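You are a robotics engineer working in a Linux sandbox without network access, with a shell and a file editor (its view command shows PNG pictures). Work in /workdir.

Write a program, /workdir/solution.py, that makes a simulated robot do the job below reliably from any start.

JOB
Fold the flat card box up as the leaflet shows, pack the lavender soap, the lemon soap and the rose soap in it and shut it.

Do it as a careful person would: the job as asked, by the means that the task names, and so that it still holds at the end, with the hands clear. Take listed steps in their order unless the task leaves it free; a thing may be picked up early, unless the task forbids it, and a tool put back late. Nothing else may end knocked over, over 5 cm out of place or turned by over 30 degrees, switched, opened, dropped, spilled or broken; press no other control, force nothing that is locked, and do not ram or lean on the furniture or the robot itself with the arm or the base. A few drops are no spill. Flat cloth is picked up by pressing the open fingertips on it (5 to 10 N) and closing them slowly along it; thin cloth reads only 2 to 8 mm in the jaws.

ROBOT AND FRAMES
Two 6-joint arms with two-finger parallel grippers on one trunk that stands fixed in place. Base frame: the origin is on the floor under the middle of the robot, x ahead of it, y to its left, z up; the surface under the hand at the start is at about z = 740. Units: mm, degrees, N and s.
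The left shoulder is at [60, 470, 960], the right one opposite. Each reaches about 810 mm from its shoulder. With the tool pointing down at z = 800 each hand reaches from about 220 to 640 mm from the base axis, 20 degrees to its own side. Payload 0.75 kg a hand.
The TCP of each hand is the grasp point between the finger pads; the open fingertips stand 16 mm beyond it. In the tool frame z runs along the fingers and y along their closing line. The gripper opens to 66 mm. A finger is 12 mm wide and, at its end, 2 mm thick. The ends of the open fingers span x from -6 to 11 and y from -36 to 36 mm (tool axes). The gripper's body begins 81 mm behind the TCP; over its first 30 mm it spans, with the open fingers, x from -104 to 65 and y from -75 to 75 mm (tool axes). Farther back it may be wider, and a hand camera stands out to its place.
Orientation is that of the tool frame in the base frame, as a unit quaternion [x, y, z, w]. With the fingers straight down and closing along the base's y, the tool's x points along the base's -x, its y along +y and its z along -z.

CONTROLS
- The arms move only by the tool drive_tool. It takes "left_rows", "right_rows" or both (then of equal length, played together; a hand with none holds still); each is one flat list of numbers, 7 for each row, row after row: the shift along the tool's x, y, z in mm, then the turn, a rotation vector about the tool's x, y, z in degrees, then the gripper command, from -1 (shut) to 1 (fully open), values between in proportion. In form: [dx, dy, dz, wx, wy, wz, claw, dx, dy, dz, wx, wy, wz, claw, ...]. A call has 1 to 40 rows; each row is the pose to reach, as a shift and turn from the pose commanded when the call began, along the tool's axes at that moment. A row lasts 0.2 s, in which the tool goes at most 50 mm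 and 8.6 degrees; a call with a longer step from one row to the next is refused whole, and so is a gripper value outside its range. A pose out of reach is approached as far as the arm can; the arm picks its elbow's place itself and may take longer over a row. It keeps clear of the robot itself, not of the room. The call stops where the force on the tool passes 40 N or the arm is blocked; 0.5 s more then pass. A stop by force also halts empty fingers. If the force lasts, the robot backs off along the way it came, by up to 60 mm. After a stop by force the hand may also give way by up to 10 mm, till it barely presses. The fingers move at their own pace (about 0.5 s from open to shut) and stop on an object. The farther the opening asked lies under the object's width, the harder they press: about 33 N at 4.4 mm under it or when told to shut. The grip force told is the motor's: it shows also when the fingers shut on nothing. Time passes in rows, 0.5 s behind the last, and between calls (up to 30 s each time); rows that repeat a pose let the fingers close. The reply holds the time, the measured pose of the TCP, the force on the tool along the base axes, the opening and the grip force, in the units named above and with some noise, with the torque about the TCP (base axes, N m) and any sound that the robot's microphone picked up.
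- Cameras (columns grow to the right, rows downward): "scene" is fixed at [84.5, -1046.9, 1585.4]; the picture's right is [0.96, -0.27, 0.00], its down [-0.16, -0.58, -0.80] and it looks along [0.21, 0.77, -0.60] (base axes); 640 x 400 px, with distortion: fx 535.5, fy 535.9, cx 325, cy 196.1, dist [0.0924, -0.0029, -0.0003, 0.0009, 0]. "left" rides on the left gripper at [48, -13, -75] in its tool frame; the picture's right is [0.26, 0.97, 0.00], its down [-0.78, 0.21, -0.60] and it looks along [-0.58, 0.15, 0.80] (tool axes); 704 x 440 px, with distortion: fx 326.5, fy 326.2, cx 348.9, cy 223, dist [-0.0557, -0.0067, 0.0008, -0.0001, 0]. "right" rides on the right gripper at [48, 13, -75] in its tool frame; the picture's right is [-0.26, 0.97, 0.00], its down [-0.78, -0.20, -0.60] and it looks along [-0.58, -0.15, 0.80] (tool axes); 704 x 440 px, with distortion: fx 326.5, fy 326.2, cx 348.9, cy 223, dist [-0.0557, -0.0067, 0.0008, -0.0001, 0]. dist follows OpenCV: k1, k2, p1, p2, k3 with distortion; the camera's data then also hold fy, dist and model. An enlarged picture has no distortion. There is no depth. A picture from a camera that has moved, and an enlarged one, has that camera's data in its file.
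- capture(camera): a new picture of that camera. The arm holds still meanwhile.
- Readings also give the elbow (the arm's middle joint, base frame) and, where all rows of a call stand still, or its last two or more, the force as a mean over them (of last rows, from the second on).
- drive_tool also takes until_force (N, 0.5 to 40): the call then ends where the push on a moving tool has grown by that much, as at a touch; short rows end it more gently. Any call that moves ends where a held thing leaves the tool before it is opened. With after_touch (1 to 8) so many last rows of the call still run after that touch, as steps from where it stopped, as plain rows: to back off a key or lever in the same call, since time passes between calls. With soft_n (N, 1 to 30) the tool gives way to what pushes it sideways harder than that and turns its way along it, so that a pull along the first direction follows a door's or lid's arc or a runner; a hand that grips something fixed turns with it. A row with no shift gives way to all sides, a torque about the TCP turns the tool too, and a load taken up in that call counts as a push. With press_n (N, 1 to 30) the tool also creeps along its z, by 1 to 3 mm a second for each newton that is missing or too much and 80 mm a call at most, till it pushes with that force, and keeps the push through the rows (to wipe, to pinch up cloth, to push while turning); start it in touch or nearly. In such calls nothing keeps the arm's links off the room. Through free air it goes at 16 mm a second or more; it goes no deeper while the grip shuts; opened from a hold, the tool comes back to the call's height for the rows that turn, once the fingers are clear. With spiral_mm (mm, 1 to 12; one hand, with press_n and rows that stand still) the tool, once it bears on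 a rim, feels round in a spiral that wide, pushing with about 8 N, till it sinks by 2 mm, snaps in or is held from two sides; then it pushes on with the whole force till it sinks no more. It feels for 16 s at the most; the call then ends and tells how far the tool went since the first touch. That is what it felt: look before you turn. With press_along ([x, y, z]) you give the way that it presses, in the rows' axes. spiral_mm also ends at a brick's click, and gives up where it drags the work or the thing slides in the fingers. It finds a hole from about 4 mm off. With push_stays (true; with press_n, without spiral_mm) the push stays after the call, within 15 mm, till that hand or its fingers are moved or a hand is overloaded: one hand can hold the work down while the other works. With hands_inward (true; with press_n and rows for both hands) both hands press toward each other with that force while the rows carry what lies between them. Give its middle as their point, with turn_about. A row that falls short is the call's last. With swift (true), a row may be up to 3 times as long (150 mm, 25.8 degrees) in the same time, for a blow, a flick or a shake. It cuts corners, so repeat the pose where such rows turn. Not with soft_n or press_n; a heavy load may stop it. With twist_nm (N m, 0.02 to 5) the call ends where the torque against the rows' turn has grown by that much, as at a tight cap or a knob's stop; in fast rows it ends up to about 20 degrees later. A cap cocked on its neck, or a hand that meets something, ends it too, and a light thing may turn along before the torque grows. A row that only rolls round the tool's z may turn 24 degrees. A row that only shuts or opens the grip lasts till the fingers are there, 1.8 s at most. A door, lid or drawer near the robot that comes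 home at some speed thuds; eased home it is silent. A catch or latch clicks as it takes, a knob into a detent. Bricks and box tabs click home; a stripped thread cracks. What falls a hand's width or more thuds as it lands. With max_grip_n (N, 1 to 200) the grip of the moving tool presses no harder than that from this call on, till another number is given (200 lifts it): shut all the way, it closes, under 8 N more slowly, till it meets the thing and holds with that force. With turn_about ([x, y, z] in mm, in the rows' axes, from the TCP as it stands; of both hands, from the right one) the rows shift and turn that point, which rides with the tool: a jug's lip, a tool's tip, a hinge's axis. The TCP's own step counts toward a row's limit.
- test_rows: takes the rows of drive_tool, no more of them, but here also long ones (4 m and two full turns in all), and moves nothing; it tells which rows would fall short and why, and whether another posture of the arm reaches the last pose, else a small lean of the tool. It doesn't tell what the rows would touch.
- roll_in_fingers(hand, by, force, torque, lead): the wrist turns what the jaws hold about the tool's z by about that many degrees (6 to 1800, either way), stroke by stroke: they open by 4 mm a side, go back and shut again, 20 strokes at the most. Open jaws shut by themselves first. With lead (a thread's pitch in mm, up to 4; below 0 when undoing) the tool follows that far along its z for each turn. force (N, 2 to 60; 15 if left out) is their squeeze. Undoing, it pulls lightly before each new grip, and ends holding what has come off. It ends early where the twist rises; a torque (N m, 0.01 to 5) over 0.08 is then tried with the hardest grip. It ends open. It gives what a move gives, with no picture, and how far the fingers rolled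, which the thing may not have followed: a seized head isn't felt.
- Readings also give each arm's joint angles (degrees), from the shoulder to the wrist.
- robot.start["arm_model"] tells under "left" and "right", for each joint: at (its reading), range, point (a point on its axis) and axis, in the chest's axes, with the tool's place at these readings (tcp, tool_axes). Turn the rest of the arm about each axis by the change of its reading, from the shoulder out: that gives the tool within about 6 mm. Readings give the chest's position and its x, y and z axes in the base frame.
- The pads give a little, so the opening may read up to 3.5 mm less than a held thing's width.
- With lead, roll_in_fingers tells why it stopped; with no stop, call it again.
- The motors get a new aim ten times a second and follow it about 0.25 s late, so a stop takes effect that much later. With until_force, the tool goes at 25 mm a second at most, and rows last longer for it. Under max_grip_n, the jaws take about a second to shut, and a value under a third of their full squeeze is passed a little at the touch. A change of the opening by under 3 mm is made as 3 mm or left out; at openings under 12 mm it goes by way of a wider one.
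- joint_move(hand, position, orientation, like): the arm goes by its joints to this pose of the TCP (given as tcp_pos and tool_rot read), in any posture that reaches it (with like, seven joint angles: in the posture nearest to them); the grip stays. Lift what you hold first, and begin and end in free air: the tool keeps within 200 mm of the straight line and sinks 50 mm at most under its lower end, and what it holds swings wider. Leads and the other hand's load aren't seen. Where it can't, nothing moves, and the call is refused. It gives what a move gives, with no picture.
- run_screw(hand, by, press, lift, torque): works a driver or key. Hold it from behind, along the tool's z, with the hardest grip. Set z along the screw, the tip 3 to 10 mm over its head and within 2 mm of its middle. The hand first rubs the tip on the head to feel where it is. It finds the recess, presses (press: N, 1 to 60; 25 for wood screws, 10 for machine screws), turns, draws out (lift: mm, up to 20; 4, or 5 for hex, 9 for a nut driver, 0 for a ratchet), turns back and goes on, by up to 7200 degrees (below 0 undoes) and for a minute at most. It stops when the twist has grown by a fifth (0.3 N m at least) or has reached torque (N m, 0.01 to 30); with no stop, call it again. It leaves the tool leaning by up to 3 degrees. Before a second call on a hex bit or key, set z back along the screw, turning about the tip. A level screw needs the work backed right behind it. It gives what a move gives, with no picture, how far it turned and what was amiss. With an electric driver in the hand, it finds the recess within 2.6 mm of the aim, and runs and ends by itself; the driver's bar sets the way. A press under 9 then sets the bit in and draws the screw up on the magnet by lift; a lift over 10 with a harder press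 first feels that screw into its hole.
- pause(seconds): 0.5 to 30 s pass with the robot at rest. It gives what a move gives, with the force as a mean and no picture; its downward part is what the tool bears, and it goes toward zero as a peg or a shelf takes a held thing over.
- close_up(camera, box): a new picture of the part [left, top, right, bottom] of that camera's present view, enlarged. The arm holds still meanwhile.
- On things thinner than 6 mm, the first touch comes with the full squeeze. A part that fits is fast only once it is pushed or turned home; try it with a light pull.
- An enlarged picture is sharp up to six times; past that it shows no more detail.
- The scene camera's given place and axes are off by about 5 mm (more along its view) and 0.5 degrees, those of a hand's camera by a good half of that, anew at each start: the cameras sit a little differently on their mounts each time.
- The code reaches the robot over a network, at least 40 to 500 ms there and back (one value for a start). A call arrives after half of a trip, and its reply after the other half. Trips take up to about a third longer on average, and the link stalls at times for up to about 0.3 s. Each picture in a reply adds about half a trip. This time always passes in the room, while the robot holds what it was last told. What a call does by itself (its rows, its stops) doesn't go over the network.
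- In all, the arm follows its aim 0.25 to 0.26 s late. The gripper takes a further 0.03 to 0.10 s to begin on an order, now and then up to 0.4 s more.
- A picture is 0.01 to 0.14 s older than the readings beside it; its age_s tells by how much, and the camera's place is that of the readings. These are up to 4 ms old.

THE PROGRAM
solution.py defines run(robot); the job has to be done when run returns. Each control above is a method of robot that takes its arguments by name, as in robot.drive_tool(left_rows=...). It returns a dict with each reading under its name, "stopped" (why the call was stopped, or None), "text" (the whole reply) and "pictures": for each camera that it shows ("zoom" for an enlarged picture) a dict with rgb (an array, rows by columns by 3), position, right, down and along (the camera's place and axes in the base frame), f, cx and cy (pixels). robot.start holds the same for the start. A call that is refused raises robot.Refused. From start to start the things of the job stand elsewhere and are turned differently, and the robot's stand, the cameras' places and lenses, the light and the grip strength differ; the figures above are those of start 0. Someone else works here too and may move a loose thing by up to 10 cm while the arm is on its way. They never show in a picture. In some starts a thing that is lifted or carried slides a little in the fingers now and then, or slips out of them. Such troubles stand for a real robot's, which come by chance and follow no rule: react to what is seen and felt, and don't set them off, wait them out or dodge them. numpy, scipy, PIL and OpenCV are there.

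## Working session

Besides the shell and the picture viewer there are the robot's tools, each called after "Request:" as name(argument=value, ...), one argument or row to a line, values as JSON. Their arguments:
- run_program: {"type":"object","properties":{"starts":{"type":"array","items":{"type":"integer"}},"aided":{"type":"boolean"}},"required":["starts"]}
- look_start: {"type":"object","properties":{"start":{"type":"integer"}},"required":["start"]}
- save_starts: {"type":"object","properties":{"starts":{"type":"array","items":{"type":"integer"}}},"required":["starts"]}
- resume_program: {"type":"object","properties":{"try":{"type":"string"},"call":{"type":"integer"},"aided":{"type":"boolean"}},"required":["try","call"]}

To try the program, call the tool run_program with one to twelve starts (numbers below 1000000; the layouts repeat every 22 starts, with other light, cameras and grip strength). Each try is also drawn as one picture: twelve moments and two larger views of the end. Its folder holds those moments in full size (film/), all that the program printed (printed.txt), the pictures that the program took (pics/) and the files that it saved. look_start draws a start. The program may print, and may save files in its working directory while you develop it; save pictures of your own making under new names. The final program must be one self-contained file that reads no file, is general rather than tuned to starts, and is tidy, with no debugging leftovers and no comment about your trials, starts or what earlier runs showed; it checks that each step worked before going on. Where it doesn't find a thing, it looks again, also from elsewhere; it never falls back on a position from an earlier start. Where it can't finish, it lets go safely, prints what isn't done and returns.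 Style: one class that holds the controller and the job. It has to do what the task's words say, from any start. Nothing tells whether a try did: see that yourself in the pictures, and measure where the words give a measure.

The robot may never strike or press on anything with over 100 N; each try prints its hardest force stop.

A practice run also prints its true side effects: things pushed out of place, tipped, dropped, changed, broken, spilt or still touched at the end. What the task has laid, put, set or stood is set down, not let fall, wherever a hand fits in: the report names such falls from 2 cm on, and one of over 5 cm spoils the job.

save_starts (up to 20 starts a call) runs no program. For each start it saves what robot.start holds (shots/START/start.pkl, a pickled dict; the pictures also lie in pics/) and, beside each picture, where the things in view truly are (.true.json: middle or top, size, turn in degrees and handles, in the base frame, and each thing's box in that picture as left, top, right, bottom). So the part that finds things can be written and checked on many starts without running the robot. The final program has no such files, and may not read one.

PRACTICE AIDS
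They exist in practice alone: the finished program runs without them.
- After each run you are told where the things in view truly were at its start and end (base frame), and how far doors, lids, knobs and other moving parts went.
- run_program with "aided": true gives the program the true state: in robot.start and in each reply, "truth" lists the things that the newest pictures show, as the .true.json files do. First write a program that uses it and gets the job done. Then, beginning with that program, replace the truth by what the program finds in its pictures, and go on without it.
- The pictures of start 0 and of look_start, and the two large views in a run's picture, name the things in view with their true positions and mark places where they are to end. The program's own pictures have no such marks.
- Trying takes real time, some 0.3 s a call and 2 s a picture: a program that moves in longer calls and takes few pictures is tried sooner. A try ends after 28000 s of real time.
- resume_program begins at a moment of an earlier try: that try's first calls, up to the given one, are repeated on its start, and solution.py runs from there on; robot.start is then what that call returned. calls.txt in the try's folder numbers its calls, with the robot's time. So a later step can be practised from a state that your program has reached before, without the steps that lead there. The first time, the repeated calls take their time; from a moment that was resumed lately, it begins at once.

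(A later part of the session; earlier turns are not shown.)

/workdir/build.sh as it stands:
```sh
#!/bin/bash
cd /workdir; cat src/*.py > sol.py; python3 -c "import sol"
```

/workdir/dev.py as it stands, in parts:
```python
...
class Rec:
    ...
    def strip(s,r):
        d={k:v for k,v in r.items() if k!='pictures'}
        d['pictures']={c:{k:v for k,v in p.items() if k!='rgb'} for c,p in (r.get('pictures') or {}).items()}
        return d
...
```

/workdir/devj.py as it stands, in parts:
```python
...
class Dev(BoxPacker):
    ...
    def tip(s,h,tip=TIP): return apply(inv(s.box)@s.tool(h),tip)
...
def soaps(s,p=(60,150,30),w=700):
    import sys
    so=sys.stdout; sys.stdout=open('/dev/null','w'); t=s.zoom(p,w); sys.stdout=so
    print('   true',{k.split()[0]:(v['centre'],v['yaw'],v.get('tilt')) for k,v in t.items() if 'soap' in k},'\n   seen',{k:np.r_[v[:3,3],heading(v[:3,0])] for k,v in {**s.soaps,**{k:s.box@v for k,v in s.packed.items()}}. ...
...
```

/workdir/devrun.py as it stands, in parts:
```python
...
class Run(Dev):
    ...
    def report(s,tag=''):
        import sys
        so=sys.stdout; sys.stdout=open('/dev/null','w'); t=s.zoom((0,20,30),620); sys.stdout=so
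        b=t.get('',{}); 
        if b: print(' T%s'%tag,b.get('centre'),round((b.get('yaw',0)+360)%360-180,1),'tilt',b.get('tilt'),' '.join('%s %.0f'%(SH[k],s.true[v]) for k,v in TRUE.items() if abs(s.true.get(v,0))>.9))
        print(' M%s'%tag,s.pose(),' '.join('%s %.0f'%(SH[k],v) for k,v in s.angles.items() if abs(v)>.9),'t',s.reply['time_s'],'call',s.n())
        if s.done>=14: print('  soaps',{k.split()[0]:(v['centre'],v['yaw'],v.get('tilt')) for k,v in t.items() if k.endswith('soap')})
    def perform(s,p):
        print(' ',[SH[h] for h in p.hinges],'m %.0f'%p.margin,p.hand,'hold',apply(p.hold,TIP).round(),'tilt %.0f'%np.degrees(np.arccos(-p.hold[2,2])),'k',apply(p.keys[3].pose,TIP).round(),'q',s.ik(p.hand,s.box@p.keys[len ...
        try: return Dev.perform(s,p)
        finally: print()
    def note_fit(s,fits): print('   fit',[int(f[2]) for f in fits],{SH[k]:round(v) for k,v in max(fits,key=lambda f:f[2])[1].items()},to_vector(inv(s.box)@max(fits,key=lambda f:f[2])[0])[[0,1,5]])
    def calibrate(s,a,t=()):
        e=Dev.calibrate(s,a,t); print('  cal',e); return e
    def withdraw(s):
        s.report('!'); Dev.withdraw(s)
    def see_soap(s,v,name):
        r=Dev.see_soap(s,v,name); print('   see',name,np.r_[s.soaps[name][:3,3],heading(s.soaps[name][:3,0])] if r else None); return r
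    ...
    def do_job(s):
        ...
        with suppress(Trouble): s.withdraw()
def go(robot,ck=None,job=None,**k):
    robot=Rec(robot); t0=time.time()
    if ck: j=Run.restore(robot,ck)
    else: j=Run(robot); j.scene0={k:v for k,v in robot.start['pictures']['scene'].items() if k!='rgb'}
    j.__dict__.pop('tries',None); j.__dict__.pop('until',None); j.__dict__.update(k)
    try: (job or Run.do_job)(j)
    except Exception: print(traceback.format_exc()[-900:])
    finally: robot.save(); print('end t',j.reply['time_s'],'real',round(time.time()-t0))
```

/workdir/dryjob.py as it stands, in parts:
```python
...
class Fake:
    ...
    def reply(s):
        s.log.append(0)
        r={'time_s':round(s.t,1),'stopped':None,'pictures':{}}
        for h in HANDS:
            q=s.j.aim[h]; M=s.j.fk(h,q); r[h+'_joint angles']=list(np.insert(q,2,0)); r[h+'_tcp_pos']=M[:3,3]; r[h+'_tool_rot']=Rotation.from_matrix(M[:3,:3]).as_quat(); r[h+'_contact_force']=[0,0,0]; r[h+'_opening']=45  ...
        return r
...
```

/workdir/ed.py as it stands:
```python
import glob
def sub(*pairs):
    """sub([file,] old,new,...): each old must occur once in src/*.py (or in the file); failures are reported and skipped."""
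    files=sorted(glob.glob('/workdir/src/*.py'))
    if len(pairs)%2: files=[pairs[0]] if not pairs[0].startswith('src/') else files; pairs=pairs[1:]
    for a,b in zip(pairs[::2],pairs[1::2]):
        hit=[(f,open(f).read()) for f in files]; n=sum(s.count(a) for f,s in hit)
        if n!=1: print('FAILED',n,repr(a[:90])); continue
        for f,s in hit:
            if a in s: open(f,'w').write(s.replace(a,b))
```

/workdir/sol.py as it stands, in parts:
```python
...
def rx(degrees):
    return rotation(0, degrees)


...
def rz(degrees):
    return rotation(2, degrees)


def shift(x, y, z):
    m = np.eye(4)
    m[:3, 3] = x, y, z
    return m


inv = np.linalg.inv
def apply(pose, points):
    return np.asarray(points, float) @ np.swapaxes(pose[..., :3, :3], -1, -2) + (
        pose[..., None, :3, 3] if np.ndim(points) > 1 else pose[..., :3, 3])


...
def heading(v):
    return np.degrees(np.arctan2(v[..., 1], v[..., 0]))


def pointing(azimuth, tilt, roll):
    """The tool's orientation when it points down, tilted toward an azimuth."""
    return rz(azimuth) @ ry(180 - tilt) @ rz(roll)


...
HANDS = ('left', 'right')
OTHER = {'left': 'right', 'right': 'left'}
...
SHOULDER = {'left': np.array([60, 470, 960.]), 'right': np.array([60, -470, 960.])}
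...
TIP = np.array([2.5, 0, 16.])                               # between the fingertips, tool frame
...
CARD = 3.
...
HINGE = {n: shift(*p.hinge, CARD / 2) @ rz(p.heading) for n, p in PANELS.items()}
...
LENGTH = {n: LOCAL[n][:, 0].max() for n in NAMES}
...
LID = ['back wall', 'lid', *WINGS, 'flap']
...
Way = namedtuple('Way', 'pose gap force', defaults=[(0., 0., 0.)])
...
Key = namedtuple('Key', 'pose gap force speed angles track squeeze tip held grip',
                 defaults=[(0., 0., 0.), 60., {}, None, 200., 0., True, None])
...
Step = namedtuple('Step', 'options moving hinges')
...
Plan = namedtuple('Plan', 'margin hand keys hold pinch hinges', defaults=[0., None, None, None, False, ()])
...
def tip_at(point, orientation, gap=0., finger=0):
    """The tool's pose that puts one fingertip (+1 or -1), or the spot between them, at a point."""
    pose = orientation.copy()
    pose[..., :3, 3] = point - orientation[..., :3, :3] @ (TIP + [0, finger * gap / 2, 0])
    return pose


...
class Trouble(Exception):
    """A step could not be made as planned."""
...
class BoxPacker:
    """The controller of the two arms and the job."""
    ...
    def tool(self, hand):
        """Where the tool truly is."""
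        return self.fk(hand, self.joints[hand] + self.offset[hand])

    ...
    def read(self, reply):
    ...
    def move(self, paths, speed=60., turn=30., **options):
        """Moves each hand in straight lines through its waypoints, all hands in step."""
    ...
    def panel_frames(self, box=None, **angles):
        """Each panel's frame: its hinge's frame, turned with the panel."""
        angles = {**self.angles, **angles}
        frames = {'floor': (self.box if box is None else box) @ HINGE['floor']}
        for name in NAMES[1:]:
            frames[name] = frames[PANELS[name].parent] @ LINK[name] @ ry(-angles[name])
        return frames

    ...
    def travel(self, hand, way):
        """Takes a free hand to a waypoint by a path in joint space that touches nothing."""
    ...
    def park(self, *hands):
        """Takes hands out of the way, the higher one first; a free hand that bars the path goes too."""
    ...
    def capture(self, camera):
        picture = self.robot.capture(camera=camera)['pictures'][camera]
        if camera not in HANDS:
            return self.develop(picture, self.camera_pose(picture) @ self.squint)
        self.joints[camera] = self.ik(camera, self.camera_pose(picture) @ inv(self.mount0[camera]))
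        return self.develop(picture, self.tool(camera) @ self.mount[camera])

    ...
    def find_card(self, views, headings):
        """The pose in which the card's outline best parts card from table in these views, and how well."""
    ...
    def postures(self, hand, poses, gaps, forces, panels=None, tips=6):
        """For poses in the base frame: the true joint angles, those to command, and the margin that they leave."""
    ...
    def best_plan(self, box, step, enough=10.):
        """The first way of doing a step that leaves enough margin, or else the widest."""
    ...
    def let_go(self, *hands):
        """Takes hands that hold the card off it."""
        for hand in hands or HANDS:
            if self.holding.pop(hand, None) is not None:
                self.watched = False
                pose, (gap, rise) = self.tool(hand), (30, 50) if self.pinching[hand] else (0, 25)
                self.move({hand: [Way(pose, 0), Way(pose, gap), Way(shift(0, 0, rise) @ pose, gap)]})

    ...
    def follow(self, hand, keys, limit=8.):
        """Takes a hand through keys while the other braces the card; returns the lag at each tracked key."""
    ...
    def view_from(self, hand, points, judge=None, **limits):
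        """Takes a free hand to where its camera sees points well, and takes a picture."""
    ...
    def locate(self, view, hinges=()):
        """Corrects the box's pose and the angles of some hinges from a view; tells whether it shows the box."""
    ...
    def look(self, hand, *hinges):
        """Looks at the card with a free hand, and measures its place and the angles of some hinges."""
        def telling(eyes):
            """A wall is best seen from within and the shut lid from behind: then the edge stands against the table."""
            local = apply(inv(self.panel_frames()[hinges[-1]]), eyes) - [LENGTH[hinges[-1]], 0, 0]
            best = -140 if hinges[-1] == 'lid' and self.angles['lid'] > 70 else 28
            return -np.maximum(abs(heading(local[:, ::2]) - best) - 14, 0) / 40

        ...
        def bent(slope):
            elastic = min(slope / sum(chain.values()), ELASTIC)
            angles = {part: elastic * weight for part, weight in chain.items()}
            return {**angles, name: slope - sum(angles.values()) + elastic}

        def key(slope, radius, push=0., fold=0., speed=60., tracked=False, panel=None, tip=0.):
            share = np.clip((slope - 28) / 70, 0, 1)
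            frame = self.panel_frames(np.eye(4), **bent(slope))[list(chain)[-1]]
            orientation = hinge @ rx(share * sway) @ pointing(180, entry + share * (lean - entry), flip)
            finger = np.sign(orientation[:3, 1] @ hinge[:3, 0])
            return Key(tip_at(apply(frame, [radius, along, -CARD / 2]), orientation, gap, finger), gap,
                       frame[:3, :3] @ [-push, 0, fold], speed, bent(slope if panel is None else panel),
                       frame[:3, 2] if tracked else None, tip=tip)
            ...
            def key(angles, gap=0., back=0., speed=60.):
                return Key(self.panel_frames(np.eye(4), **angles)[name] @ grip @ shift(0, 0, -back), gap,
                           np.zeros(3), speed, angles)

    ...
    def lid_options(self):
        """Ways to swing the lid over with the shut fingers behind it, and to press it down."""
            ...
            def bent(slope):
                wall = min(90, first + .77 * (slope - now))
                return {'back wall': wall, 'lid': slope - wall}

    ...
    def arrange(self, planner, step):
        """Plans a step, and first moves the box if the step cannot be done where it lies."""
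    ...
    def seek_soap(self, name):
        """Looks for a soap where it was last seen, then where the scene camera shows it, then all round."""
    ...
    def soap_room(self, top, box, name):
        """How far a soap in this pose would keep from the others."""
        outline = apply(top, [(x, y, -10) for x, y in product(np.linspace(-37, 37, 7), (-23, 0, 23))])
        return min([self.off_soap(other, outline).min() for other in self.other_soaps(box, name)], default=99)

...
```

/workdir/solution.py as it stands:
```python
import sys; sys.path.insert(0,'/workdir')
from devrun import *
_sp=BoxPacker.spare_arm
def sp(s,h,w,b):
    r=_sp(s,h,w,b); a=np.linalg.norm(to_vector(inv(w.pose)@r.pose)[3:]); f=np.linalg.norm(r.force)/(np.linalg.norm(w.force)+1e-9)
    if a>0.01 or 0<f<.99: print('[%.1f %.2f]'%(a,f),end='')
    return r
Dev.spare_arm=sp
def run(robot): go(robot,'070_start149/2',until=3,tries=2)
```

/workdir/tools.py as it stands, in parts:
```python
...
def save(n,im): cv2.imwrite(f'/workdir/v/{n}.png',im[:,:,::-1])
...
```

```bash
cd /workdir; cat > src/8_shut.py <<'EOF'

    # ------------------------------------------------------------------ shutting the lid

    def tuck_path(self, hand, box, drop=0.):
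        """The best path, with its margin, on which a fingertip pushes the hanging flap in behind the front wall."""
        corners = (135, 105), (104, 80 - drop), (75, 77 - drop), (78, 58), (112, 68), (135, 105)
        paths = np.array([[tip_at([along, y, z], HINGE['front wall'] @ rx(sway) @ pointing(180, lean, flip))
                           for y, z in corners] for lean, sway, along, flip in product(
                               (45, 52, 36), (0, 20, -20, 35, -35), (0, 30, -30), (90, -90))])
        panels = self.panel_frames(box, **{'back wall': 90, 'lid': 77, 'flap': 108})
        margins = self.postures(hand, box @ paths, 0, np.zeros(3), panels, 10)[2].min(1).clip(max=6)
        return margins.max(), paths[margins.argmax()]

    def lid_plan(self, box, step):
        plan = self.best_plan(box, step)
        if not plan.hand:
            return plan
        return plan._replace(margin=min(plan.margin, 2 * self.tuck_path(OTHER[plan.hand], box)[0]))

    def tuck_flap(self, hand, box, raised, lowered, drop):
        """Pushes the flap in while the other hand lowers the lid; goes deeper as long as the flap lands on the wall."""
        other, forward = OTHER[hand], box[:3, 1]
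        raised, lowered = (Way(self.box @ key.pose, 0, box[:3, :3] @ key.force + forward) for key in (raised, lowered))
        for depth in (0, 4, 8):
            path = box @ shift(0, -depth, 0) @ self.tuck_path(hand, box, drop)[1]
            push = -(2 + depth / 4) * forward
            self.travel(hand, Way(path[0], 0))
            self.move({hand: [Way(path[1], 0)]})
            self.move({hand: [Way(path[2], 0, push)]}, speed=20)
            self.move({hand: [Way(path[3], 0, push)], other: [lowered]}, speed=15)
            lag = (self.tool(other) - lowered.pose)[2, 3]
            self.move({hand: [Way(pose, 0) for pose in path[4:]]})
            if lag < 6:
                return
            self.move({other: [raised]}, speed=20)
            drop = max(drop, 10)
        raise Trouble('the flap does not go in behind the front wall')

    def swing_lid(self):
        """Swings the lid over with one hand, tucks the flap in with the other, and presses the lid home."""
        plan = self.arrange(self.lid_plan, Step(self.lid_options(), LID, LID[:2]))
        held_at, drop = self.box, np.clip(3 * (self.angles['back wall'] + self.angles['lid'] - 163), 0, 17)
        self.perform(plan._replace(keys=plan.keys[:-7]))
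        self.tuck_flap(OTHER[plan.hand], held_at, *plan.keys[-8:-6], drop)
        self.follow(plan.hand, plan.keys[-6:])
        self.park(OTHER[plan.hand])
        return plan.hand
EOF
cat > /tmp/e1.py <<'EOF'
from ed import sub
sub('''            def key(slope, radius, lean=45., fold=0., push=0., panel=None):
                frame = self.panel_frames(np.eye(4), **bent(slope))['lid']
                return Key(tip_at(apply(frame, [radius, along, -CARD / 2]), hinge @ rx(sway) @ pointing(180, lean, flip)),
                           0, frame[:3, :3] @ [-push, 0, fold], 50. if slope <= 120 else 30., bent(panel or slope),
                           frame[:3, 2] if fold else None, held=slope <= 104)

            under = max(now - 9, 2.5)
            keys = [key(now + 4, 235, panel=now), key(under, 205, panel=now), key(under, 174, panel=now),
                    key(now + 4, 171, push=2), key(now + 16, 170, fold=1, push=2),
                    key(max(now + 24, 48), 168, fold=1.4, push=1.5),
                    *(key(slope, radius, 45, fold, 1) for slope, radius, fold in
                      ((70, 166, 1.5), (88, 158, 2), (104, 145, 2), (120, 130, 2))),
                    *(key(slope, 122, lean, fold) for slope, lean, fold in
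                      ((132, 42, 1.6), (144, 38, 1.6), (155, 34, 1.6), (163, 30, 1.6), (171, 30, 2), (176, 30, 2.2),
                       (179.5, 30, 2.4), (179.5, 30, 2.4)))]
            keys += [keys[-1]._replace(speed=0), key(175, 122, 30, panel=180), key(150, 122, 30, panel=180)]
''','''            def key(slope, fold=0., push=0., beyond=0., panel=None):
                frame = self.panel_frames(np.eye(4), **bent(slope))['lid']
                radius = np.interp(slope, (30, 70, 88, 104, 120, 132), (171, 166, 158, 145, 130, 122)) + beyond
                lean = np.interp(slope, (124, 155, 163), (45, 34, 30))
                pose = tip_at(apply(frame, [radius, along, -CARD / 2]), hinge @ rx(sway) @ pointing(180, lean, flip))
                return Key(pose, 0, frame[:3, :3] @ [-push, 0, fold], 50. if slope <= 120 else 30.,
                           bent(panel or slope), frame[:3, 2] if fold else None, held=slope <= 104 and now < 85)

            if now < 45:
                under = max(now - 9, 2.5)
                keys = [key(now + 4, beyond=64, panel=now), key(under, beyond=34, panel=now),
                        key(under, beyond=3, panel=now), key(now + 4, 0, 2), key(now + 16, 1, 2),
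                        key(max(now + 24, 48), 1.4, 1.5)]
            else:
                keys = [key(min(now, 170) - back, panel=now) for back in (28, 10)]
            keys += [key(slope, fold, float(slope <= 120)) for slope, fold in (
                (70, 1.5), (88, 2), (104, 2), (120, 2), (132, 1.6), (144, 1.6), (155, 1.6), (163, 1.6), (171, 2),
                (176, 2.2), (179.5, 2.4), (179.5, 2.4)) if slope > min(now, 160)]
            keys += [keys[-1]._replace(speed=0), key(175, panel=180), key(150, panel=180)]
''',
'''                if margins[i] <= best.margin:
                    break
                if str(spots)''','''                if margins[i] <= best.margin:
                    break
                if not held:
                    best = Plan(margins[i], hand, keys, hinges=step.hinges)
                    break
                if str(spots)''',
'''        if other not in self.holding or abs(self.holding[other] - self.box @ plan.hold).max() > .01:
''','''        if plan.hold is None:
            self.let_go(other)
            self.park(other)
        elif other not in self.holding or abs(self.holding[other] - self.box @ plan.hold).max() > .01:
''',
# look quality
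'''    def locate(self, view, hinges=()):
        """Corrects the box's pose and the angles of some hinges from a view; tells whether it shows the box."""''',
'''    def locate(self, view, hinges=(), least=50):
        """Corrects the box's pose and some hinges' angles from a view, if so many samples agree; returns how many do."""''',
'''        if agreeing < 50:
            self.angles.update(expected)
            return False
        self.box = shift(*box[:2, 3], self.box[2, 3]) @ rz(heading(box[:3, 0]))
        self.angles.update(angles)
        return True
''','''        if agreeing >= least:
            self.box = shift(*box[:2, 3], self.box[2, 3]) @ rz(heading(box[:3, 0]))
        self.angles.update(angles if agreeing >= least else expected)
        return agreeing
''',
'''        def telling(eyes):
            """A wall is best seen from within and the shut lid from behind: then the edge stands against the table."""
            local = apply(inv(self.panel_frames()[hinges[-1]]), eyes) - [LENGTH[hinges[-1]], 0, 0]
            best = -140 if hinges[-1] == 'lid' and self.angles['lid'] > 70 else 28
            return -np.maximum(abs(heading(local[:, ::2]) - best) - 14, 0) / 40

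        for _ in range(3):
''','''        def telling(eyes):
            """A wall is best seen from within and the shut lid from behind: then the edge stands against the table."""
            merit = -sum(np.exp(-np.linalg.norm(eyes - view.pose[:3, 3], axis=1) / 80) for view in views) / 2
            if not hinges:
                return merit
            local = apply(inv(self.panel_frames()[hinges[-1]]), eyes) - [LENGTH[hinges[-1]], 0, 0]
            best = -140 if hinges[-1] == 'lid' and self.angles['lid'] > 70 else 28
            return merit - np.maximum(abs(heading(local[:, ::2]) - best) - 14, 0) / 40

        views, most = [], 0
        for enough in (90, 70, 50, 50):
''',
'''            if self.locate(self.view_from(hand, points, telling if hinges else None), hinges):
                self.looker, self.watched = hand, OTHER[hand] in self.holding
                return
            self.park(hand)
            box, score = self.find_card([self.capture('scene')], heading(self.box[:3, 0]) + np.arange(-60, 61, 4))
            if score > .25:
                self.box = box
''','''            views.append(self.view_from(hand, points, telling))
            most = max(most, self.locate(views[-1], hinges, max(most, 50)))
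            if most >= enough:
                self.looker, self.watched = hand, OTHER[hand] in self.holding
                return
            if most < 50 and OTHER[hand] not in self.holding:
                self.park(hand)
                box, score = self.find_card([self.capture('scene')], heading(self.box[:3, 0]) + np.arange(-60, 61, 4))
                self.box = box if score > .25 else self.box
''',
# soaps
'''        for name in [name for name in self.order if name not in self.packed]:
            self.order.append''','''        waiting = [name for name in self.order if name not in self.packed]
        self.let_go()
        for name in waiting:
            if name not in self.soaps:
                self.seek_soap(name)
        for name in waiting:
            self.order.append''',
'''        """Works a soap toward the box till it is seen lying in it."""
        self.let_go()
''','''        """Works a soap toward the box till it is seen lying in it."""
''',
'''        for sense, far, hand in product((1, -1, 0), range(30, 260, 15), HANDS):
            outward = heading(middle - SHOULDER[hand])
            way = sense * top[:3, 1] if sense else -rz(outward)[:3, 0]
''','''        for turn, far, hand in product((90, -90, None, 0, 180), range(30, 260, 15), HANDS):
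            outward = heading(middle - SHOULDER[hand])
            way = (rz(outward + 180) if turn is None else top @ rz(turn))[:3, 0]
''',
'''                    and min(self.soap_room(step @ top, self.box, name) for step in steps) > 8):''',
'''                    and min(self.soap_room(step @ top, self.box, name) for step in steps) > least):''',
'''        top = self.soaps[name]
        middle = top[:3, 3]
''','''        top = self.soaps[name]
        middle, least = top[:3, 3], min(8, self.soap_room(top, self.box, name) - 2)
''')
EOF
python3 /tmp/e1.py; ./build.sh; grep -n "p.hold" devrun.py | head -3; cat v/dry_a.txt | cut -c1-260 | tail -5
```

```text
17:        print(' ',[SH[h] for h in p.hinges],'m %.0f'%p.margin,p.hand,'hold',apply(p.hold,TIP).round(),'tilt %.0f'%np.degrees(np.arccos(-p.hold[2,2])),'k',apply(p.keys[3].pose,TIP).round(),'q',s.ik(p.hand,s.box@p.keys[len(p.keys)//2].pose).round(),'call',s.n())
133/1 cpu 30: s+R10 (r 355,-100,-33) s-L10 fe+R8 fe-R8 be+R7 (l 355,-80,4) be-R10 fwL10 iwL10 seatL10 bwR10 w-R7 (l 340,-60,4) w+R10 flapR10 lav11 lem9 [drag l 120] ros5 lidR10 
134/1 cpu 38: s+R10 (r 370,-80,-33) s-L8 fe-L10 be+R10 (l 370,-60,4) be-R10 (l 370,-60,16) fe+L10 fwL10 iwL10 seatL10 bwR10 w-R10 (l 370,-40,4) w+R10 flapR10 lav11 lem9 [drag l 135] ros5 lidR10 
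135/1 cpu 36: s+R10 (l 385,0,12) s-R8 fe+L10 fe-L10 be+R10 be-R10 fwL10 iwL10 seatL10 bwR10 w-R10 (l 355,-20,1) w+R10 flapR10 lav6 lem11 ros5 lidR10 
140/1 cpu 28: s+R10 (r 385,-80,-21) s-L10 fe-L10 be+R10 be-R10 (l 340,-80,-32) fe+R10 fwL10 iwL10 seatL10 (l 370,-40,-8) bwR10 w-R10 w+R6 flapR10 lav11 lem6 [drag l 150] ros5 lidR10 
145/1 cpu 25: s+R10 (r 355,-100,-33) s-L8 fe+R7 fe-R8 be+R6 (l 355,-60,3) be-R10 fwL10 iwL10 seatL10 bwR10 w+R10 w-R7 flapR10 lav11 lem8 [drag l 135] ros5 lidR10 
```

```bash
cd /workdir; cat > /tmp/e1.py <<'EOF'
from ed import sub
sub('''product((90, -90, None, 0, 180), range''','''product((90, -90, None), range''')
s=open('devrun.py').read()
s=s.replace("""'hold',apply(p.hold,TIP).round(),'tilt %.0f'%np.degrees(np.arccos(-p.hold[2,2])),""","""*(() if p.hold is None else ('hold',apply(p.hold,TIP).round(),'tilt %.0f'%np.degrees(np.arccos(-p.hold[2,2])))),""")
open('devrun.py','w').write(s)
EOF
python3 /tmp/e1.py; ./build.sh
cat > head.txt <<'EOF'
import sys; sys.path.insert(0,'/workdir')
from devrun import *
EOF
(cat head.txt; cat <<'EOF'
_mv=BoxPacker.move
def job(j):
    j.angles.update({'back wall':90.,'lid':79.,'flap':76.,'wing+':90.,'wing-':90.}); j.box=shift(361.4,-65.8,740.7)@rz(12.9)
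    for h in HANDS:
        j.aim[h]=j.joints[h]; j.unsure.add(h); j.gap[h]=j.reply[h+'_opening']
    j.read(j.robot.start)
    for h in HANDS: j.aim[h]=j.joints[h]
    j.holding={}; j.watched=False
    j.park(*HANDS); j.look('right','back wall','lid'); j.report()
    def mv(s,paths,*a,**k):
        _mv(s,paths,*a,**k)
        if len(paths)==2: print('  both',{h:(s.tip(h),apply(inv(s.box)@paths[h][-1].pose,TIP)) for h in paths}); s.report()
    Run.move=mv
    j.do_job()
def run(robot): go(robot,'070_start143/15',job,until=16,tries=3)
EOF
) > solution.py; tail -3 runs/070_start143/calls.txt | cut -c1-150
```

```text
399 1086.3 s capture
400 1106.8 s close_up
401 1110.5 s drive_tool
```

Request:
resume_program(
  try="070_start143",
  call=400,
  aided=true,
)

```text
start 143: the program ran to its end; ended at 1119 s after 7 calls; force stops 1, the hardest at 43 N; side effects: none; picture: runs/077_start143/film.png
truly, at the start (base frame, mm): flat card box middle [268.0, -198.0, 741.0], turned 135.0 degrees; lavender soap middle [443.0, 120.0, 761.0], turned -128.0 degrees; lemon soap middle [504.0, 68.0, 761.0], turned -133.0 degrees; rose soap middle [564.0, 15.0, 761.0], turned -127.0 degrees; flat card box right front ear middle [273.0, -30.0, 741.0], turned to -0.0 degrees (shut 90.0, open 0.0); flat card box left side middle [350.0, -280.0, 741.0], turned to 0.0 degrees (shut 90.0, open 0.0); flat card box inner wall middle [392.0, -74.0, 741.0], turned to 0.0 degrees (shut 90.0, open 0.0); soap board middle [504.0, 68.0, 745.0], turned -131.0 degrees; flat card box wall top middle [373.0, -93.0, 741.0], turned to -0.0 degrees (shut 90.0, open 0.0); card box leaflet middle [589.0, -417.0, 873.0], turned -126.0 degrees; flat card box front wall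 middle [354.0, -113.0, 741.0], turned to -0.0 degrees (shut 90.0, open 0.0); flat card box left front ear middle [437.0, -193.0, 741.0], turned to -0.0 degrees (shut 90.0, open 0.0); flat card box left back ear middle [265.0, -365.0, 741.0], turned to 0.0 degrees (shut 90.0, open 0.0); flat card box back wall middle [183.0, -284.0, 741.0], turned to -0.0 degrees (shut 90.0, open 0.0); flat card box right side middle [187.0, -116.0, 741.0], turned to 0.0 degrees (shut 90.0, open 0.0); flat card box left lid wing middle [174.0, -442.0, 741.0], turned to 0.0 degrees (shut 90.0, open 0.0)
truly, at the end (base frame, mm): flat card box middle [360.0, -58.0, 741.0], turned -166.0 degrees; lavender soap middle [404.0, -103.0, 754.0], turned -75.0 degrees; flat card box inside top [361.0, -60.0, 743.0], turned -166.0 degrees; lemon soap middle [337.0, -106.0, 754.0], turned 105.0 degrees; rose soap middle [351.0, -21.0, 754.0], turned 14.0 degrees; flat card box right back ear middle [320.0, -164.0, 765.0], turned to 89.4 degrees (shut 90.0, open 0.0); flat card box back wall middle [384.0, -153.0, 766.0], turned to 86.3 degrees (shut 90.0, open 0.0); flat card box right lid wing middle [276.0, -82.0, 791.0], turned to 89.8 degrees (shut 90.0, open 0.0); flat card box lid middle [363.0, -68.0, 808.0], turned to 81.8 degrees (shut 90.0, open 0.0); flat card box right side middle [271.0, -80.0, 766.0], turned to 90.1 degrees (shut 90.0, open 0.0); flat card box left lid wing middle [446.0, -40.0, 791.0], turned to 89.4 degrees (shut 90.0, open 0.0); flat card box lid flap middle [340.0, 24.0, 808.0], turned to 87.9 degrees (shut 90.0, open 0.0); flat card box left side middle [449.0, -36.0, 766.0], turned to 91.0 degrees (shut 90.0, open 0.0); flat card box wall top middle [338.0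, 33.0, 789.0], turned to 95.0 degrees (shut 90.0, open 0.0); flat card box right front ear middle [277.0, 18.0, 765.0], turned to 89.6 degrees (shut 90.0, open 0.0); flat card box inner wall middle [338.0, 29.0, 765.0], turned to 85.3 degrees (shut 90.0, open 0.0)
truly, parts that move: flat card box right front ear turns from 90 (shut) to 0 (open) degrees: -0 at the start, -57.8 to 152 on the way, 89.6 at the end; flat card box left side turns from 90 (shut) to 0 (open) degrees: 0 at the start, 0 to 157.8 on the way, 91 at the end; flat card box inner wall turns from 90 (shut) to 0 (open) degrees: 0 at the start, -0.4 to 109.8 on the way, 85.3 at the end; flat card box wall top turns from 90 (shut) to 0 (open) degrees: -0 at the start, -0.8 to 98.3 on the way, 95 at the end; flat card box front wall turns from 90 (shut) to 0 (open) degrees: -0 at the start, -2.8 to 90.6 on the way, 89.5 at the end; flat card box left front ear turns from 90 (shut) to 0 (open) degrees: -0 at the start, -68.5 to 150.4 on the way, 89.6 at the end; flat card box left back ear turns from 90 (shut) to 0 (open) degrees: 0 at the start, -68.4 to 153 on the way, 89.4 at the end; flat card box back wall turns from 90 (shut) to 0 (open) degrees: -0 at the start, -1 to 90.6 on the way, 86.3 at the end
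  ! 1106.8 None {'3.26 times; it has an f, cx and cy of its own': ''}
   fit [92, 44, 92, 89] {'bw': 87, 'lid': 81} [ 1.   1.7 -0. ]
 T [360.0, -58.0, 741.0] 14.0 tilt 0 s+ 91 s- 90 fe- 90 be+ 89 be- 89 wt 95 bw 86 lid 82 w+ 89 w- 90 flap 88
 M [362.  -63.9 740.7  12.9] s+ 92 s- 92 fe+ 90 fe- 90 be+ 90 be- 90 fw 90 wt 90 iw 90 bw 87 lid 81 w+ 90 w- 90 flap 76 t 1117.8 call 371
  soaps {'lavender': ([404.0, -103.0, 754.0], -75.0, 0), 'lemon': ([337.0, -106.0, 754.0], 105.0, 0), 'rose': ([351.0, -21.0, 754.0], 14.0, 0)}
>> 15 shut the lid real 0 cpu 4
rkdir/sol.py", line 1735, in attempt
    step()
    ~~~~^^
  File "/workdir/sol.py", line 1699, in shut
    self.look(self.swing_lid(), 'lid')
              ~~~~~~~~~~~~~~^^
  File "/workdir/sol.py", line 1615, in swing_lid
    self.perform(plan._replace(keys=plan.keys[:-7]))
    ~~~~~~~~~~~~^^^^^^^^^^^^^^^^^^^^^^^^^^^^^^^^^^^^
  File "/workdir/devrun.py", line 17, in perform
    print(' ',[SH[h] for h in p.hinges],'m %.0f'%p.margin,p.hand,*(() if p.hold is None else ('hold',apply(p.hold,TIP).round(),'tilt %.0f'%np.degrees(np.arccos(-p.hold[2,2])))),'k',apply(p.keys[3].pose,TIP).round(),'q',s.ik(p.hand,s.box@p.keys[len(p.keys)//2].pose).round(),'call',s.n())
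                                                                                                                                                                                           ~~~~~~^^^
IndexError: list index out of range

end t 1117.8 real 20
```

```bash
cd /workdir; sed -i "s/apply(p.keys\[3\].pose,TIP)/apply(p.keys[:4][-1].pose,TIP)/" devrun.py
```

```text
(no output)
```

Request:
resume_program(
  try="070_start143",
  call=400,
  aided=true,
)

```text
start 143: the program ran to its end; ended at 1162 s after 28 calls; force stops 0; side effects: none; picture: runs/078_start143/film.png
truly, at the start (base frame, mm): flat card box middle [268.0, -198.0, 741.0], turned 135.0 degrees; lavender soap middle [443.0, 120.0, 761.0], turned -128.0 degrees; lemon soap middle [504.0, 68.0, 761.0], turned -133.0 degrees; rose soap middle [564.0, 15.0, 761.0], turned -127.0 degrees; flat card box right front ear middle [273.0, -30.0, 741.0], turned to -0.0 degrees (shut 90.0, open 0.0); flat card box left side middle [350.0, -280.0, 741.0], turned to 0.0 degrees (shut 90.0, open 0.0); flat card box inner wall middle [392.0, -74.0, 741.0], turned to 0.0 degrees (shut 90.0, open 0.0); soap board middle [504.0, 68.0, 745.0], turned -131.0 degrees; flat card box wall top middle [373.0, -93.0, 741.0], turned to -0.0 degrees (shut 90.0, open 0.0); card box leaflet middle [589.0, -417.0, 873.0], turned -126.0 degrees; flat card box front wall middle [354.0, -113.0, 741.0], turned to -0.0 degrees (shut 90.0, open 0.0); flat card box left front ear middle [437.0, -193.0, 741.0], turned to -0.0 degrees (shut 90.0, open 0.0); flat card box left back ear middle [265.0, -365.0, 741.0], turned to 0.0 degrees (shut 90.0, open 0.0); flat card box back wall middle [183.0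, -284.0, 741.0], turned to -0.0 degrees (shut 90.0, open 0.0); flat card box right side middle [187.0, -116.0, 741.0], turned to 0.0 degrees (shut 90.0, open 0.0); flat card box left lid wing middle [174.0, -442.0, 741.0], turned to 0.0 degrees (shut 90.0, open 0.0)
truly, at the end (base frame, mm): flat card box middle [360.0, -59.0, 741.0], turned -166.0 degrees; flat card box inside top [361.0, -60.0, 743.0], turned -166.0 degrees; card box leaflet middle [592.0, -418.0, 873.0], turned -125.0 degrees; flat card box right back ear middle [320.0, -165.0, 765.0], turned to 89.4 degrees (shut 90.0, open 0.0); flat card box back wall middle [384.0, -154.0, 766.0], turned to 87.3 degrees (shut 90.0, open 0.0)
truly, parts that move: flat card box right front ear turns from 90 (shut) to 0 (open) degrees: -0 at the start, -0 to 89.6 on the way, 89.6 at the end; flat card box left side turns from 90 (shut) to 0 (open) degrees: 0 at the start, 0 to 91 on the way, 91 at the end; flat card box inner wall turns from 90 (shut) to 0 (open) degrees: 0 at the start, 0 to 85.5 on the way, 85.5 at the end; flat card box wall top turns from 90 (shut) to 0 (open) degrees: -0 at the start, -0 to 95 on the way, 93.7 at the end; flat card box front wall turns from 90 (shut) to 0 (open) degrees: -0 at the start, -0 to 89.5 on the way, 89.4 at the end; flat card box left front ear turns from 90 (shut) to 0 (open) degrees: -0 at the start, -0 to -0 on the way, -0 at the end; flat card box left back ear turns from 90 (shut) to 0 (open) degrees: 0 at the start, 0 to 89.5 on the way, 89.5 at the end; flat card box back wall turns from 90 (shut) to 0 (open) degrees: -0 at the start, -0 to 89 on the way, 87.3 at the end
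  ! 1106.8 None {'3.26 times; it has an f, cx and cy of its own': ''}
   fit [129, 73, 127, 129] {'bw': 86, 'lid': 82} [-0.8  0.2  1.4]
 T [360.0, -58.0, 741.0] 14.0 tilt 0 s+ 91 s- 90 be+ 89 be- 89 fw 90 wt 95 iw 85 bw 86 lid 82 w+ 89 w- 90 flap 88
 M [360.6 -65.8 740.7  14.3] s+ 92 s- 92 fe+ 90 fe- 90 be+ 90 be- 90 fw 90 wt 90 iw 90 bw 86 lid 82 w+ 90 w- 90 flap 76 t 1117.6 call 371
  soaps {}
>> 15 shut the lid real 0 cpu 2
  ['bw', 'lid'] m 10 right k [-0. 13. 87.] q [42. 30. 96. 41. 46.  1.] call 371
   fit [206, 216, 217] {} [ 0.5 -0.5 -0.2]
 80:-2/-1/10
  both {'left': (array([-1.6, 81.6, 54.4]), array([-0.8, 78.5, 58. ])), 'right': (array([ 0.8, 21. , 71.8]), array([-0. , 22.4, 70.5]))}
 T [360.0, -59.0, 741.0] 14.0 tilt 0 s+ 91 s- 90 be+ 90 be- 90 fw 89 wt 94 iw 86 bw 88 lid 82 w+ 89 w- 90 flap 122
 M [361.3 -66.1 740.7  14.1] s+ 92 s- 92 fe+ 90 fe- 90 be+ 90 be- 90 fw 90 wt 90 iw 90 bw 82 lid 81 w+ 90 w- 90 flap 76 t 1138.0 call 380
  soaps {'rose': ([351.0, -21.0, 754.0], 14.0, 0)}
 86:-1/-0/8 89:-1/-1/3 89:-1/-1/3   fit [271, 153, 255, 266] {'lid': 88} [-1.5 -0.5 -0.2]
 T [360.0, -59.0, 741.0] 14.0 tilt 0 s+ 91 s- 90 fe- 90 be- 89 fw 89 wt 94 iw 86 bw 87 lid 92 w+ 89 w- 90 flap 87
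 M [360.  -67.  740.7  13.9] s+ 92 s- 92 fe+ 90 fe- 90 be+ 90 be- 90 fw 90 wt 90 iw 90 bw 90 lid 88 w+ 90 w- 90 flap 76 t 1158.2 call 390
  soaps {}
checkpoint 16 call 390 t 1158.2
DONE
 T! [360.0, -59.0, 741.0] 14.0 tilt 0 s+ 91 s- 90 fe- 90 be- 89 fw 89 wt 94 iw 86 bw 87 lid 92 w+ 89 w- 90 flap 87
 M! [360.  -67.  740.7  13.9] s+ 92 s- 92 fe+ 90 fe- 90 be+ 90 be- 90 fw 90 wt 90 iw 90 bw 90 lid 88 w+ 90 w- 90 flap 76 t 1158.2 call 391
  soaps {}
end t 1161.7 real 94
```

```bash
cd /workdir; python3 - <<'EOF'
s=open('devrun.py').read()
s=s.replace("def go(robot,ck=None,job=None,**k):\n    robot=Rec(robot); t0=time.time()\n","def go(robot,ck=None,job=None,**k):\n    import sys\n    robot=Rec(robot); t0=time.time(); real=sys.stdout\n    if not ck: sys.stdout=open('log.txt','w',buffering=1)\n")
s=s.replace("finally: robot.save(); print('end t',j.reply['time_s'],'real',round(time.time()-t0))","""finally:
        robot.save(); print('end t',j.reply['time_s'],'real',round(time.time()-t0)); sys.stdout=real
        if not ck:
            step=''
            for l in open('log.txt'):
                if l.startswith('>>'): step=l.split()[1]
                if l.startswith(('Trouble','FAILED','DONE')) or 'Error' in l: print(step,l[:70].strip())""")
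open('devrun.py','w').write(s)
EOF
cat > lg.sh <<'EOF'
#!/bin/bash
# lg.sh run [from-step [to-step]]
f=/workdir/runs/$1/log.txt; [ -f $f ] || f=/workdir/runs/$1/printed.txt
sed 's/np.int64(\([0-9]*\))/\1/g' $f | awk -v a="${2:-0}" -v b="${3:-99}" '/^>> /{s=$2} s>=a&&s<=b' | grep -v '^checkpoint\|^$' | cut -c1-${W:-170}
EOF
cat > ex.sh <<'EOF'
#!/bin/bash
# ex.sh CK "args": solution.py resumes from a checkpoint
cd /workdir; (cat head.txt; echo "def run(robot): go(robot,'$1',$2)") > solution.py; cat runs/${1%/*}/printed.txt runs/${1%/*}/log.txt 2>/dev/null | grep "checkpoint ${1#*/} "
EOF
(cat head.txt; echo "def run(robot): go(robot,tries=4)") > solution.py; tail -1 v/dry_a.txt | cut -c1-300; pkill -f dry2.py; ls runs/070_start143 | head -30; df -h /workdir | tail -1
```

```text
146/1 cpu 63: s+R10 (l 400,-20,12) s-R10 fe+L10 fe-L10 be+R10 be-R10 (l 370,-40,0) fwL9 iwL10 seatL10 bwR10 w+R10 w-R3 flapR10 lav3 NOPLACE lem11 ros8 lav3 lidR10 
1.pkl
10.pkl
11.pkl
12.pkl
13.pkl
14.pkl
15.pkl
2.pkl
3.pkl
4.pkl
5.pkl
6.pkl
7.pkl
8.pkl
9.pkl
calls.txt
film
film.png
log.pkl
map.png
pics
printed.txt
solution.py
/dev/vda        252G  3.7G   78G   5% /
```

Request:
run_program(
  starts=[158,159,161,163,166,168,169,170,172,173,174,175],
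  aided=true,
)

```text
start 158: the program ran to its end; ended at 1040 s after 372 calls; force stops 0; side effects: none; picture: runs/079_start158/film.png
truly, at the start (base frame, mm): flat card box middle [330.0, 0.0, 741.0], turned -180.0 degrees; lavender soap middle [239.0, 316.0, 761.0], turned -78.0 degrees; flat card box inside top [330.0, -2.0, 743.0], turned -180.0 degrees; lemon soap middle [318.0, 330.0, 761.0], turned -83.0 degrees; rose soap middle [397.0, 343.0, 761.0], turned -77.0 degrees; flat card box right side middle [214.0, 0.0, 741.0], turned to 0.0 degrees (shut 90.0, open 0.0); flat card box front wall middle [330.0, 120.0, 741.0], turned to -0.0 degrees (shut 90.0, open 0.0); flat card box right front ear middle [214.0, 122.0, 741.0], turned to -0.0 degrees (shut 90.0, open 0.0); flat card box wall top middle [330.0, 148.0, 741.0], turned to -0.0 degrees (shut 90.0, open 0.0); flat card box inner wall middle [330.0, 175.0, 741.0], turned to 0.0 degrees (shut 90.0, open 0.0); flat card box left side middle [446.0, 0.0, 741.0], turned to 0.0 degrees (shut 90.0, open 0.0); flat card box back wall middle [330.0, -121.0, 741.0], turned to -0.0 degrees (shut 90.0, open 0.0); flat card box left front ear middle [446.0, 122.0, 741.0], turned to -0.0 degrees (shut 90.0, open 0.0); flat card box right back ear middle [215.0, -121.0, 741.0], turned to 0.0 degrees (shut 90.0, open 0.0); flat card box left back ear middle [445.0, -121.0, 741.0], turned to 0.0 degrees (shut 90.0, open 0.0); soap board middle [318.0, 330.0, 745.0], turned -81.0 degrees
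truly, at the end (base frame, mm): flat card box middle [360.0, -17.0, 741.0], turned -178.0 degrees; lavender soap middle [394.0, -56.0, 754.0], turned 93.0 degrees; flat card box inside top [360.0, -19.0, 743.0], turned -178.0 degrees; lemon soap middle [321.0, -61.0, 754.0], turned -87.0 degrees; rose soap middle [358.0, 23.0, 754.0], turned -178.0 degrees; soap board middle [318.0, 330.0, 745.0], turned -81.0 degrees; flat card box back wall middle [363.0, -115.0, 766.0], turned to 87.4 degrees (shut 90.0, open 0.0); flat card box right back ear middle [299.0, -113.0, 765.0], turned to 89.5 degrees (shut 90.0, open 0.0); flat card box left back ear middle [428.0, -108.0, 766.0], turned to 89.5 degrees (shut 90.0, open 0.0)
truly, parts that move: flat card box right side turns from 90 (shut) to 0 (open) degrees: 0 at the start, 0 to 157.3 on the way, 91.2 at the end; flat card box front wall turns from 90 (shut) to 0 (open) degrees: -0 at the start, -1.2 to 90.9 on the way, 89.5 at the end; flat card box right front ear turns from 90 (shut) to 0 (open) degrees: -0 at the start, -67.1 to 152.7 on the way, 89.6 at the end; flat card box wall top turns from 90 (shut) to 0 (open) degrees: -0 at the start, -0.9 to 98.7 on the way, 80.9 at the end; flat card box inner wall turns from 90 (shut) to 0 (open) degrees: 0 at the start, 0 to 109 on the way, 98.2 at the end; flat card box left side turns from 90 (shut) to 0 (open) degrees: 0 at the start, 0 to 142.4 on the way, 89.2 at the end; flat card box back wall turns from 90 (shut) to 0 (open) degrees: -0 at the start, -0.7 to 90.5 on the way, 87.4 at the end; flat card box left front ear turns from 90 (shut) to 0 (open) degrees: -0 at the start, -17.1 to 152.6 on the way, 89.6 at the end
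3 Trouble: the left hand does not hold the card as it should
6 Trouble: the right hand does not hold the card as it should
15 DONE

start 159: the program ran to its end; ended at 406 s after 148 calls; force stops 0; side effects: none; picture: runs/079_start159/film.png
truly, at the start (base frame, mm): flat card box middle [330.0, 0.0, 741.0], turned -180.0 degrees; lavender soap middle [249.0, 334.0, 761.0], turned -95.0 degrees; flat card box inside top [330.0, -2.0, 743.0], turned -180.0 degrees; lemon soap middle [329.0, 324.0, 761.0], turned -100.0 degrees; rose soap middle [408.0, 313.0, 761.0], turned -94.0 degrees; soap board middle [329.0, 324.0, 745.0], turned -98.0 degrees; flat card box right side middle [214.0, 0.0, 741.0], turned to 0.0 degrees (shut 90.0, open 0.0); flat card box back wall middle [330.0, -121.0, 741.0], turned to -0.0 degrees (shut 90.0, open 0.0); flat card box front wall middle [330.0, 120.0, 741.0], turned to -0.0 degrees (shut 90.0, open 0.0); flat card box right back ear middle [215.0, -121.0, 741.0], turned to 0.0 degrees (shut 90.0, open 0.0); flat card box right front ear middle [214.0, 122.0, 741.0], turned to -0.0 degrees (shut 90.0, open 0.0); flat card box wall top middle [330.0, 148.0, 741.0], turned to -0.0 degrees (shut 90.0, open 0.0); flat card box left side middle [446.0, 0.0, 741.0], turned to 0.0 degrees (shut 90.0, open 0.0); flat card box inner wall middle [330.0, 175.0, 741.0], turned to 0.0 degrees (shut 90.0, open 0.0); flat card box left back ear middle [445.0, -121.0, 741.0], turned to 0.0 degrees (shut 90.0, open 0.0); flat card box left front ear middle [446.0, 122.0, 741.0], turned to -0.0 degrees (shut 90.0, open 0.0)
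truly, at the end (base frame, mm): flat card box middle [395.0, -21.0, 742.0], turned 174.0 degrees; lavender soap middle [249.0, 334.0, 761.0], turned -95.0 degrees; flat card box inside top [395.0, -23.0, 743.0], turned 174.0 degrees; lemon soap middle [329.0, 324.0, 761.0], turned -100.0 degrees; rose soap middle [408.0, 313.0, 761.0], turned -94.0 degrees; flat card box lid flap middle [360.0, -367.0, 742.0], turned to 0.0 degrees (shut 90.0, open 0.0); soap board middle [329.0, 324.0, 745.0], turned -98.0 degrees; flat card box lid middle [371.0, -257.0, 741.0], turned to 0.1 degrees (shut 90.0, open 0.0); flat card box right lid wing middle [266.0, -249.0, 742.0], turned to 0.2 degrees (shut 90.0, open 0.0); flat card box left lid wing middle [476.0, -270.0, 742.0], turned to 0.2 degrees (shut 90.0, open 0.0); flat card box inner wall middle [412.0, 153.0, 742.0], turned to 1.0 degrees (shut 90.0, open 0.0); flat card box left back ear middle [484.0, -151.0, 763.0], turned to -1.4 degrees (shut 90.0, open 0.0); flat card box back wall middle [383.0, -142.0, 742.0], turned to -0.1 degrees (shut 90.0, open 0.0); flat card box right back ear middle [319.0, -108.0, 768.0], turned to 89.1 degrees (shut 90.0, open 0.0)
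truly, parts that move: flat card box right side turns from 90 (shut) to 0 (open) degrees: 0 at the start, 0 to 144.7 on the way, 84.9 at the end; flat card box back wall turns from 90 (shut) to 0 (open) degrees: -0 at the start, -0.2 to 0.1 on the way, -0.1 at the end; flat card box front wall turns from 90 (shut) to 0 (open) degrees: -0 at the start, -0.5 to 0.1 on the way, -0.3 at the end; flat card box right back ear turns from 90 (shut) to 0 (open) degrees: 0 at the start, -23.6 to 152.5 on the way, 89.1 at the end; flat card box right front ear turns from 90 (shut) to 0 (open) degrees: -0 at the start, -23.6 to 150.5 on the way, 87.9 at the end; flat card box wall top turns from 90 (shut) to 0 (open) degrees: -0 at the start, -0.9 to -0 on the way, -0.7 at the end; flat card box left side turns from 90 (shut) to 0 (open) degrees: 0 at the start, 0 to 141.7 on the way, 66.9 at the end; flat card box inner wall turns from 90 (shut) to 0 (open) degrees: 0 at the start, 0 to 1.2 on the way, 1 at the end
5 Trouble: there is no place for the box where the hands can work on it
5 Trouble: there is no place for the box where the hands can work on it
5 Trouble: there is no place for the box where the hands can work on it
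5 Trouble: there is no place for the box where the hands can work on it
5 FAILED turn in an ear

start 161: the program ran to its end; ended at 1007 s after 374 calls; force stops 0; side effects: none; picture: runs/079_start161/film.png
truly, at the start (base frame, mm): flat card box middle [269.0, -198.0, 741.0], turned 135.0 degrees; lavender soap middle [454.0, 103.0, 761.0], turned -137.0 degrees; flat card box inside top [267.0, -199.0, 743.0], turned 135.0 degrees; lemon soap middle [505.0, 42.0, 761.0], turned -142.0 degrees; rose soap middle [556.0, -20.0, 761.0], turned -136.0 degrees; flat card box right front ear middle [273.0, -30.0, 741.0], turned to -0.0 degrees (shut 90.0, open 0.0); flat card box inner wall middle [392.0, -74.0, 741.0], turned to 0.0 degrees (shut 90.0, open 0.0); flat card box wall top middle [373.0, -93.0, 741.0], turned to -0.0 degrees (shut 90.0, open 0.0); soap board middle [505.0, 42.0, 745.0], turned -140.0 degrees; flat card box left side middle [350.0, -280.0, 741.0], turned to 0.0 degrees (shut 90.0, open 0.0); flat card box front wall middle [354.0, -113.0, 741.0], turned to -0.0 degrees (shut 90.0, open 0.0); flat card box left front ear middle [437.0, -193.0, 741.0], turned to -0.0 degrees (shut 90.0, open 0.0); flat card box left back ear middle [265.0, -365.0, 741.0], turned to 0.0 degrees (shut 90.0, open 0.0); flat card box right side middle [187.0, -116.0, 741.0], turned to 0.0 degrees (shut 90.0, open 0.0); flat card box back wall middle [183.0, -284.0, 741.0], turned to -0.0 degrees (shut 90.0, open 0.0); card box leaflet middle [468.0, -540.0, 873.0], turned -139.0 degrees
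truly, at the end (base frame, mm): flat card box middle [348.0, -71.0, 741.0], turned -163.0 degrees; lavender soap middle [392.0, -103.0, 754.0], turned -74.0 degrees; flat card box inside top [349.0, -72.0, 743.0], turned -163.0 degrees; lemon soap middle [322.0, -111.0, 754.0], turned -73.0 degrees; rose soap middle [464.0, 78.0, 761.0], turned -136.0 degrees; flat card box lid flap middle [434.0, -358.0, 862.0], turned to 77.2 degrees (shut 90.0, open 0.0); flat card box right lid wing middle [328.0, -303.0, 821.0], turned to 93.0 degrees (shut 90.0, open 0.0); card box leaflet middle [468.0, -540.0, 873.0], turned -139.0 degrees; flat card box lid middle [412.0, -284.0, 802.0], turned to 1.5 degrees (shut 90.0, open 0.0); flat card box left lid wing middle [494.0, -254.0, 821.0], turned to 88.6 degrees (shut 90.0, open 0.0); flat card box right back ear middle [313.0, -179.0, 766.0], turned to 89.0 degrees (shut 90.0, open 0.0); flat card box back wall middle [382.0, -184.0, 752.0], turned to 24.8 degrees (shut 90.0, open 0.0); flat card box left back ear middle [437.0, -142.0, 766.0], turned to 89.1 degrees (shut 90.0, open 0.0)
truly, parts that move: flat card box right front ear turns from 90 (shut) to 0 (open) degrees: -0 at the start, -52.1 to 146.9 on the way, 89.6 at the end; flat card box inner wall turns from 90 (shut) to 0 (open) degrees: 0 at the start, 0 to 110.1 on the way, 96.4 at the end; flat card box wall top turns from 90 (shut) to 0 (open) degrees: -0 at the start, -0.9 to 98.5 on the way, 82.6 at the end; flat card box left side turns from 90 (shut) to 0 (open) degrees: 0 at the start, 0 to 157.9 on the way, 89.9 at the end; flat card box front wall turns from 90 (shut) to 0 (open) degrees: -0 at the start, -6 to 90.6 on the way, 89.4 at the end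; flat card box left front ear turns from 90 (shut) to 0 (open) degrees: -0 at the start, -69 to 147 on the way, 89.6 at the end; flat card box left back ear turns from 90 (shut) to 0 (open) degrees: 0 at the start, -68.9 to 152.9 on the way, 89.1 at the end; flat card box right side turns from 90 (shut) to 0 (open) degrees: 0 at the start, 0 to 152.8 on the way, 89.7 at the end
5 Trouble: there is no place for the box where the hands can work on it
14 Trouble: there is no place for the box where the hands can work on it
14 Trouble: there is no place for the box where the hands can work on it
14 Trouble: there is no place for the box where the hands can work on it
14 Trouble: there is no place for the box where the hands can work on it
14 FAILED pack the soaps

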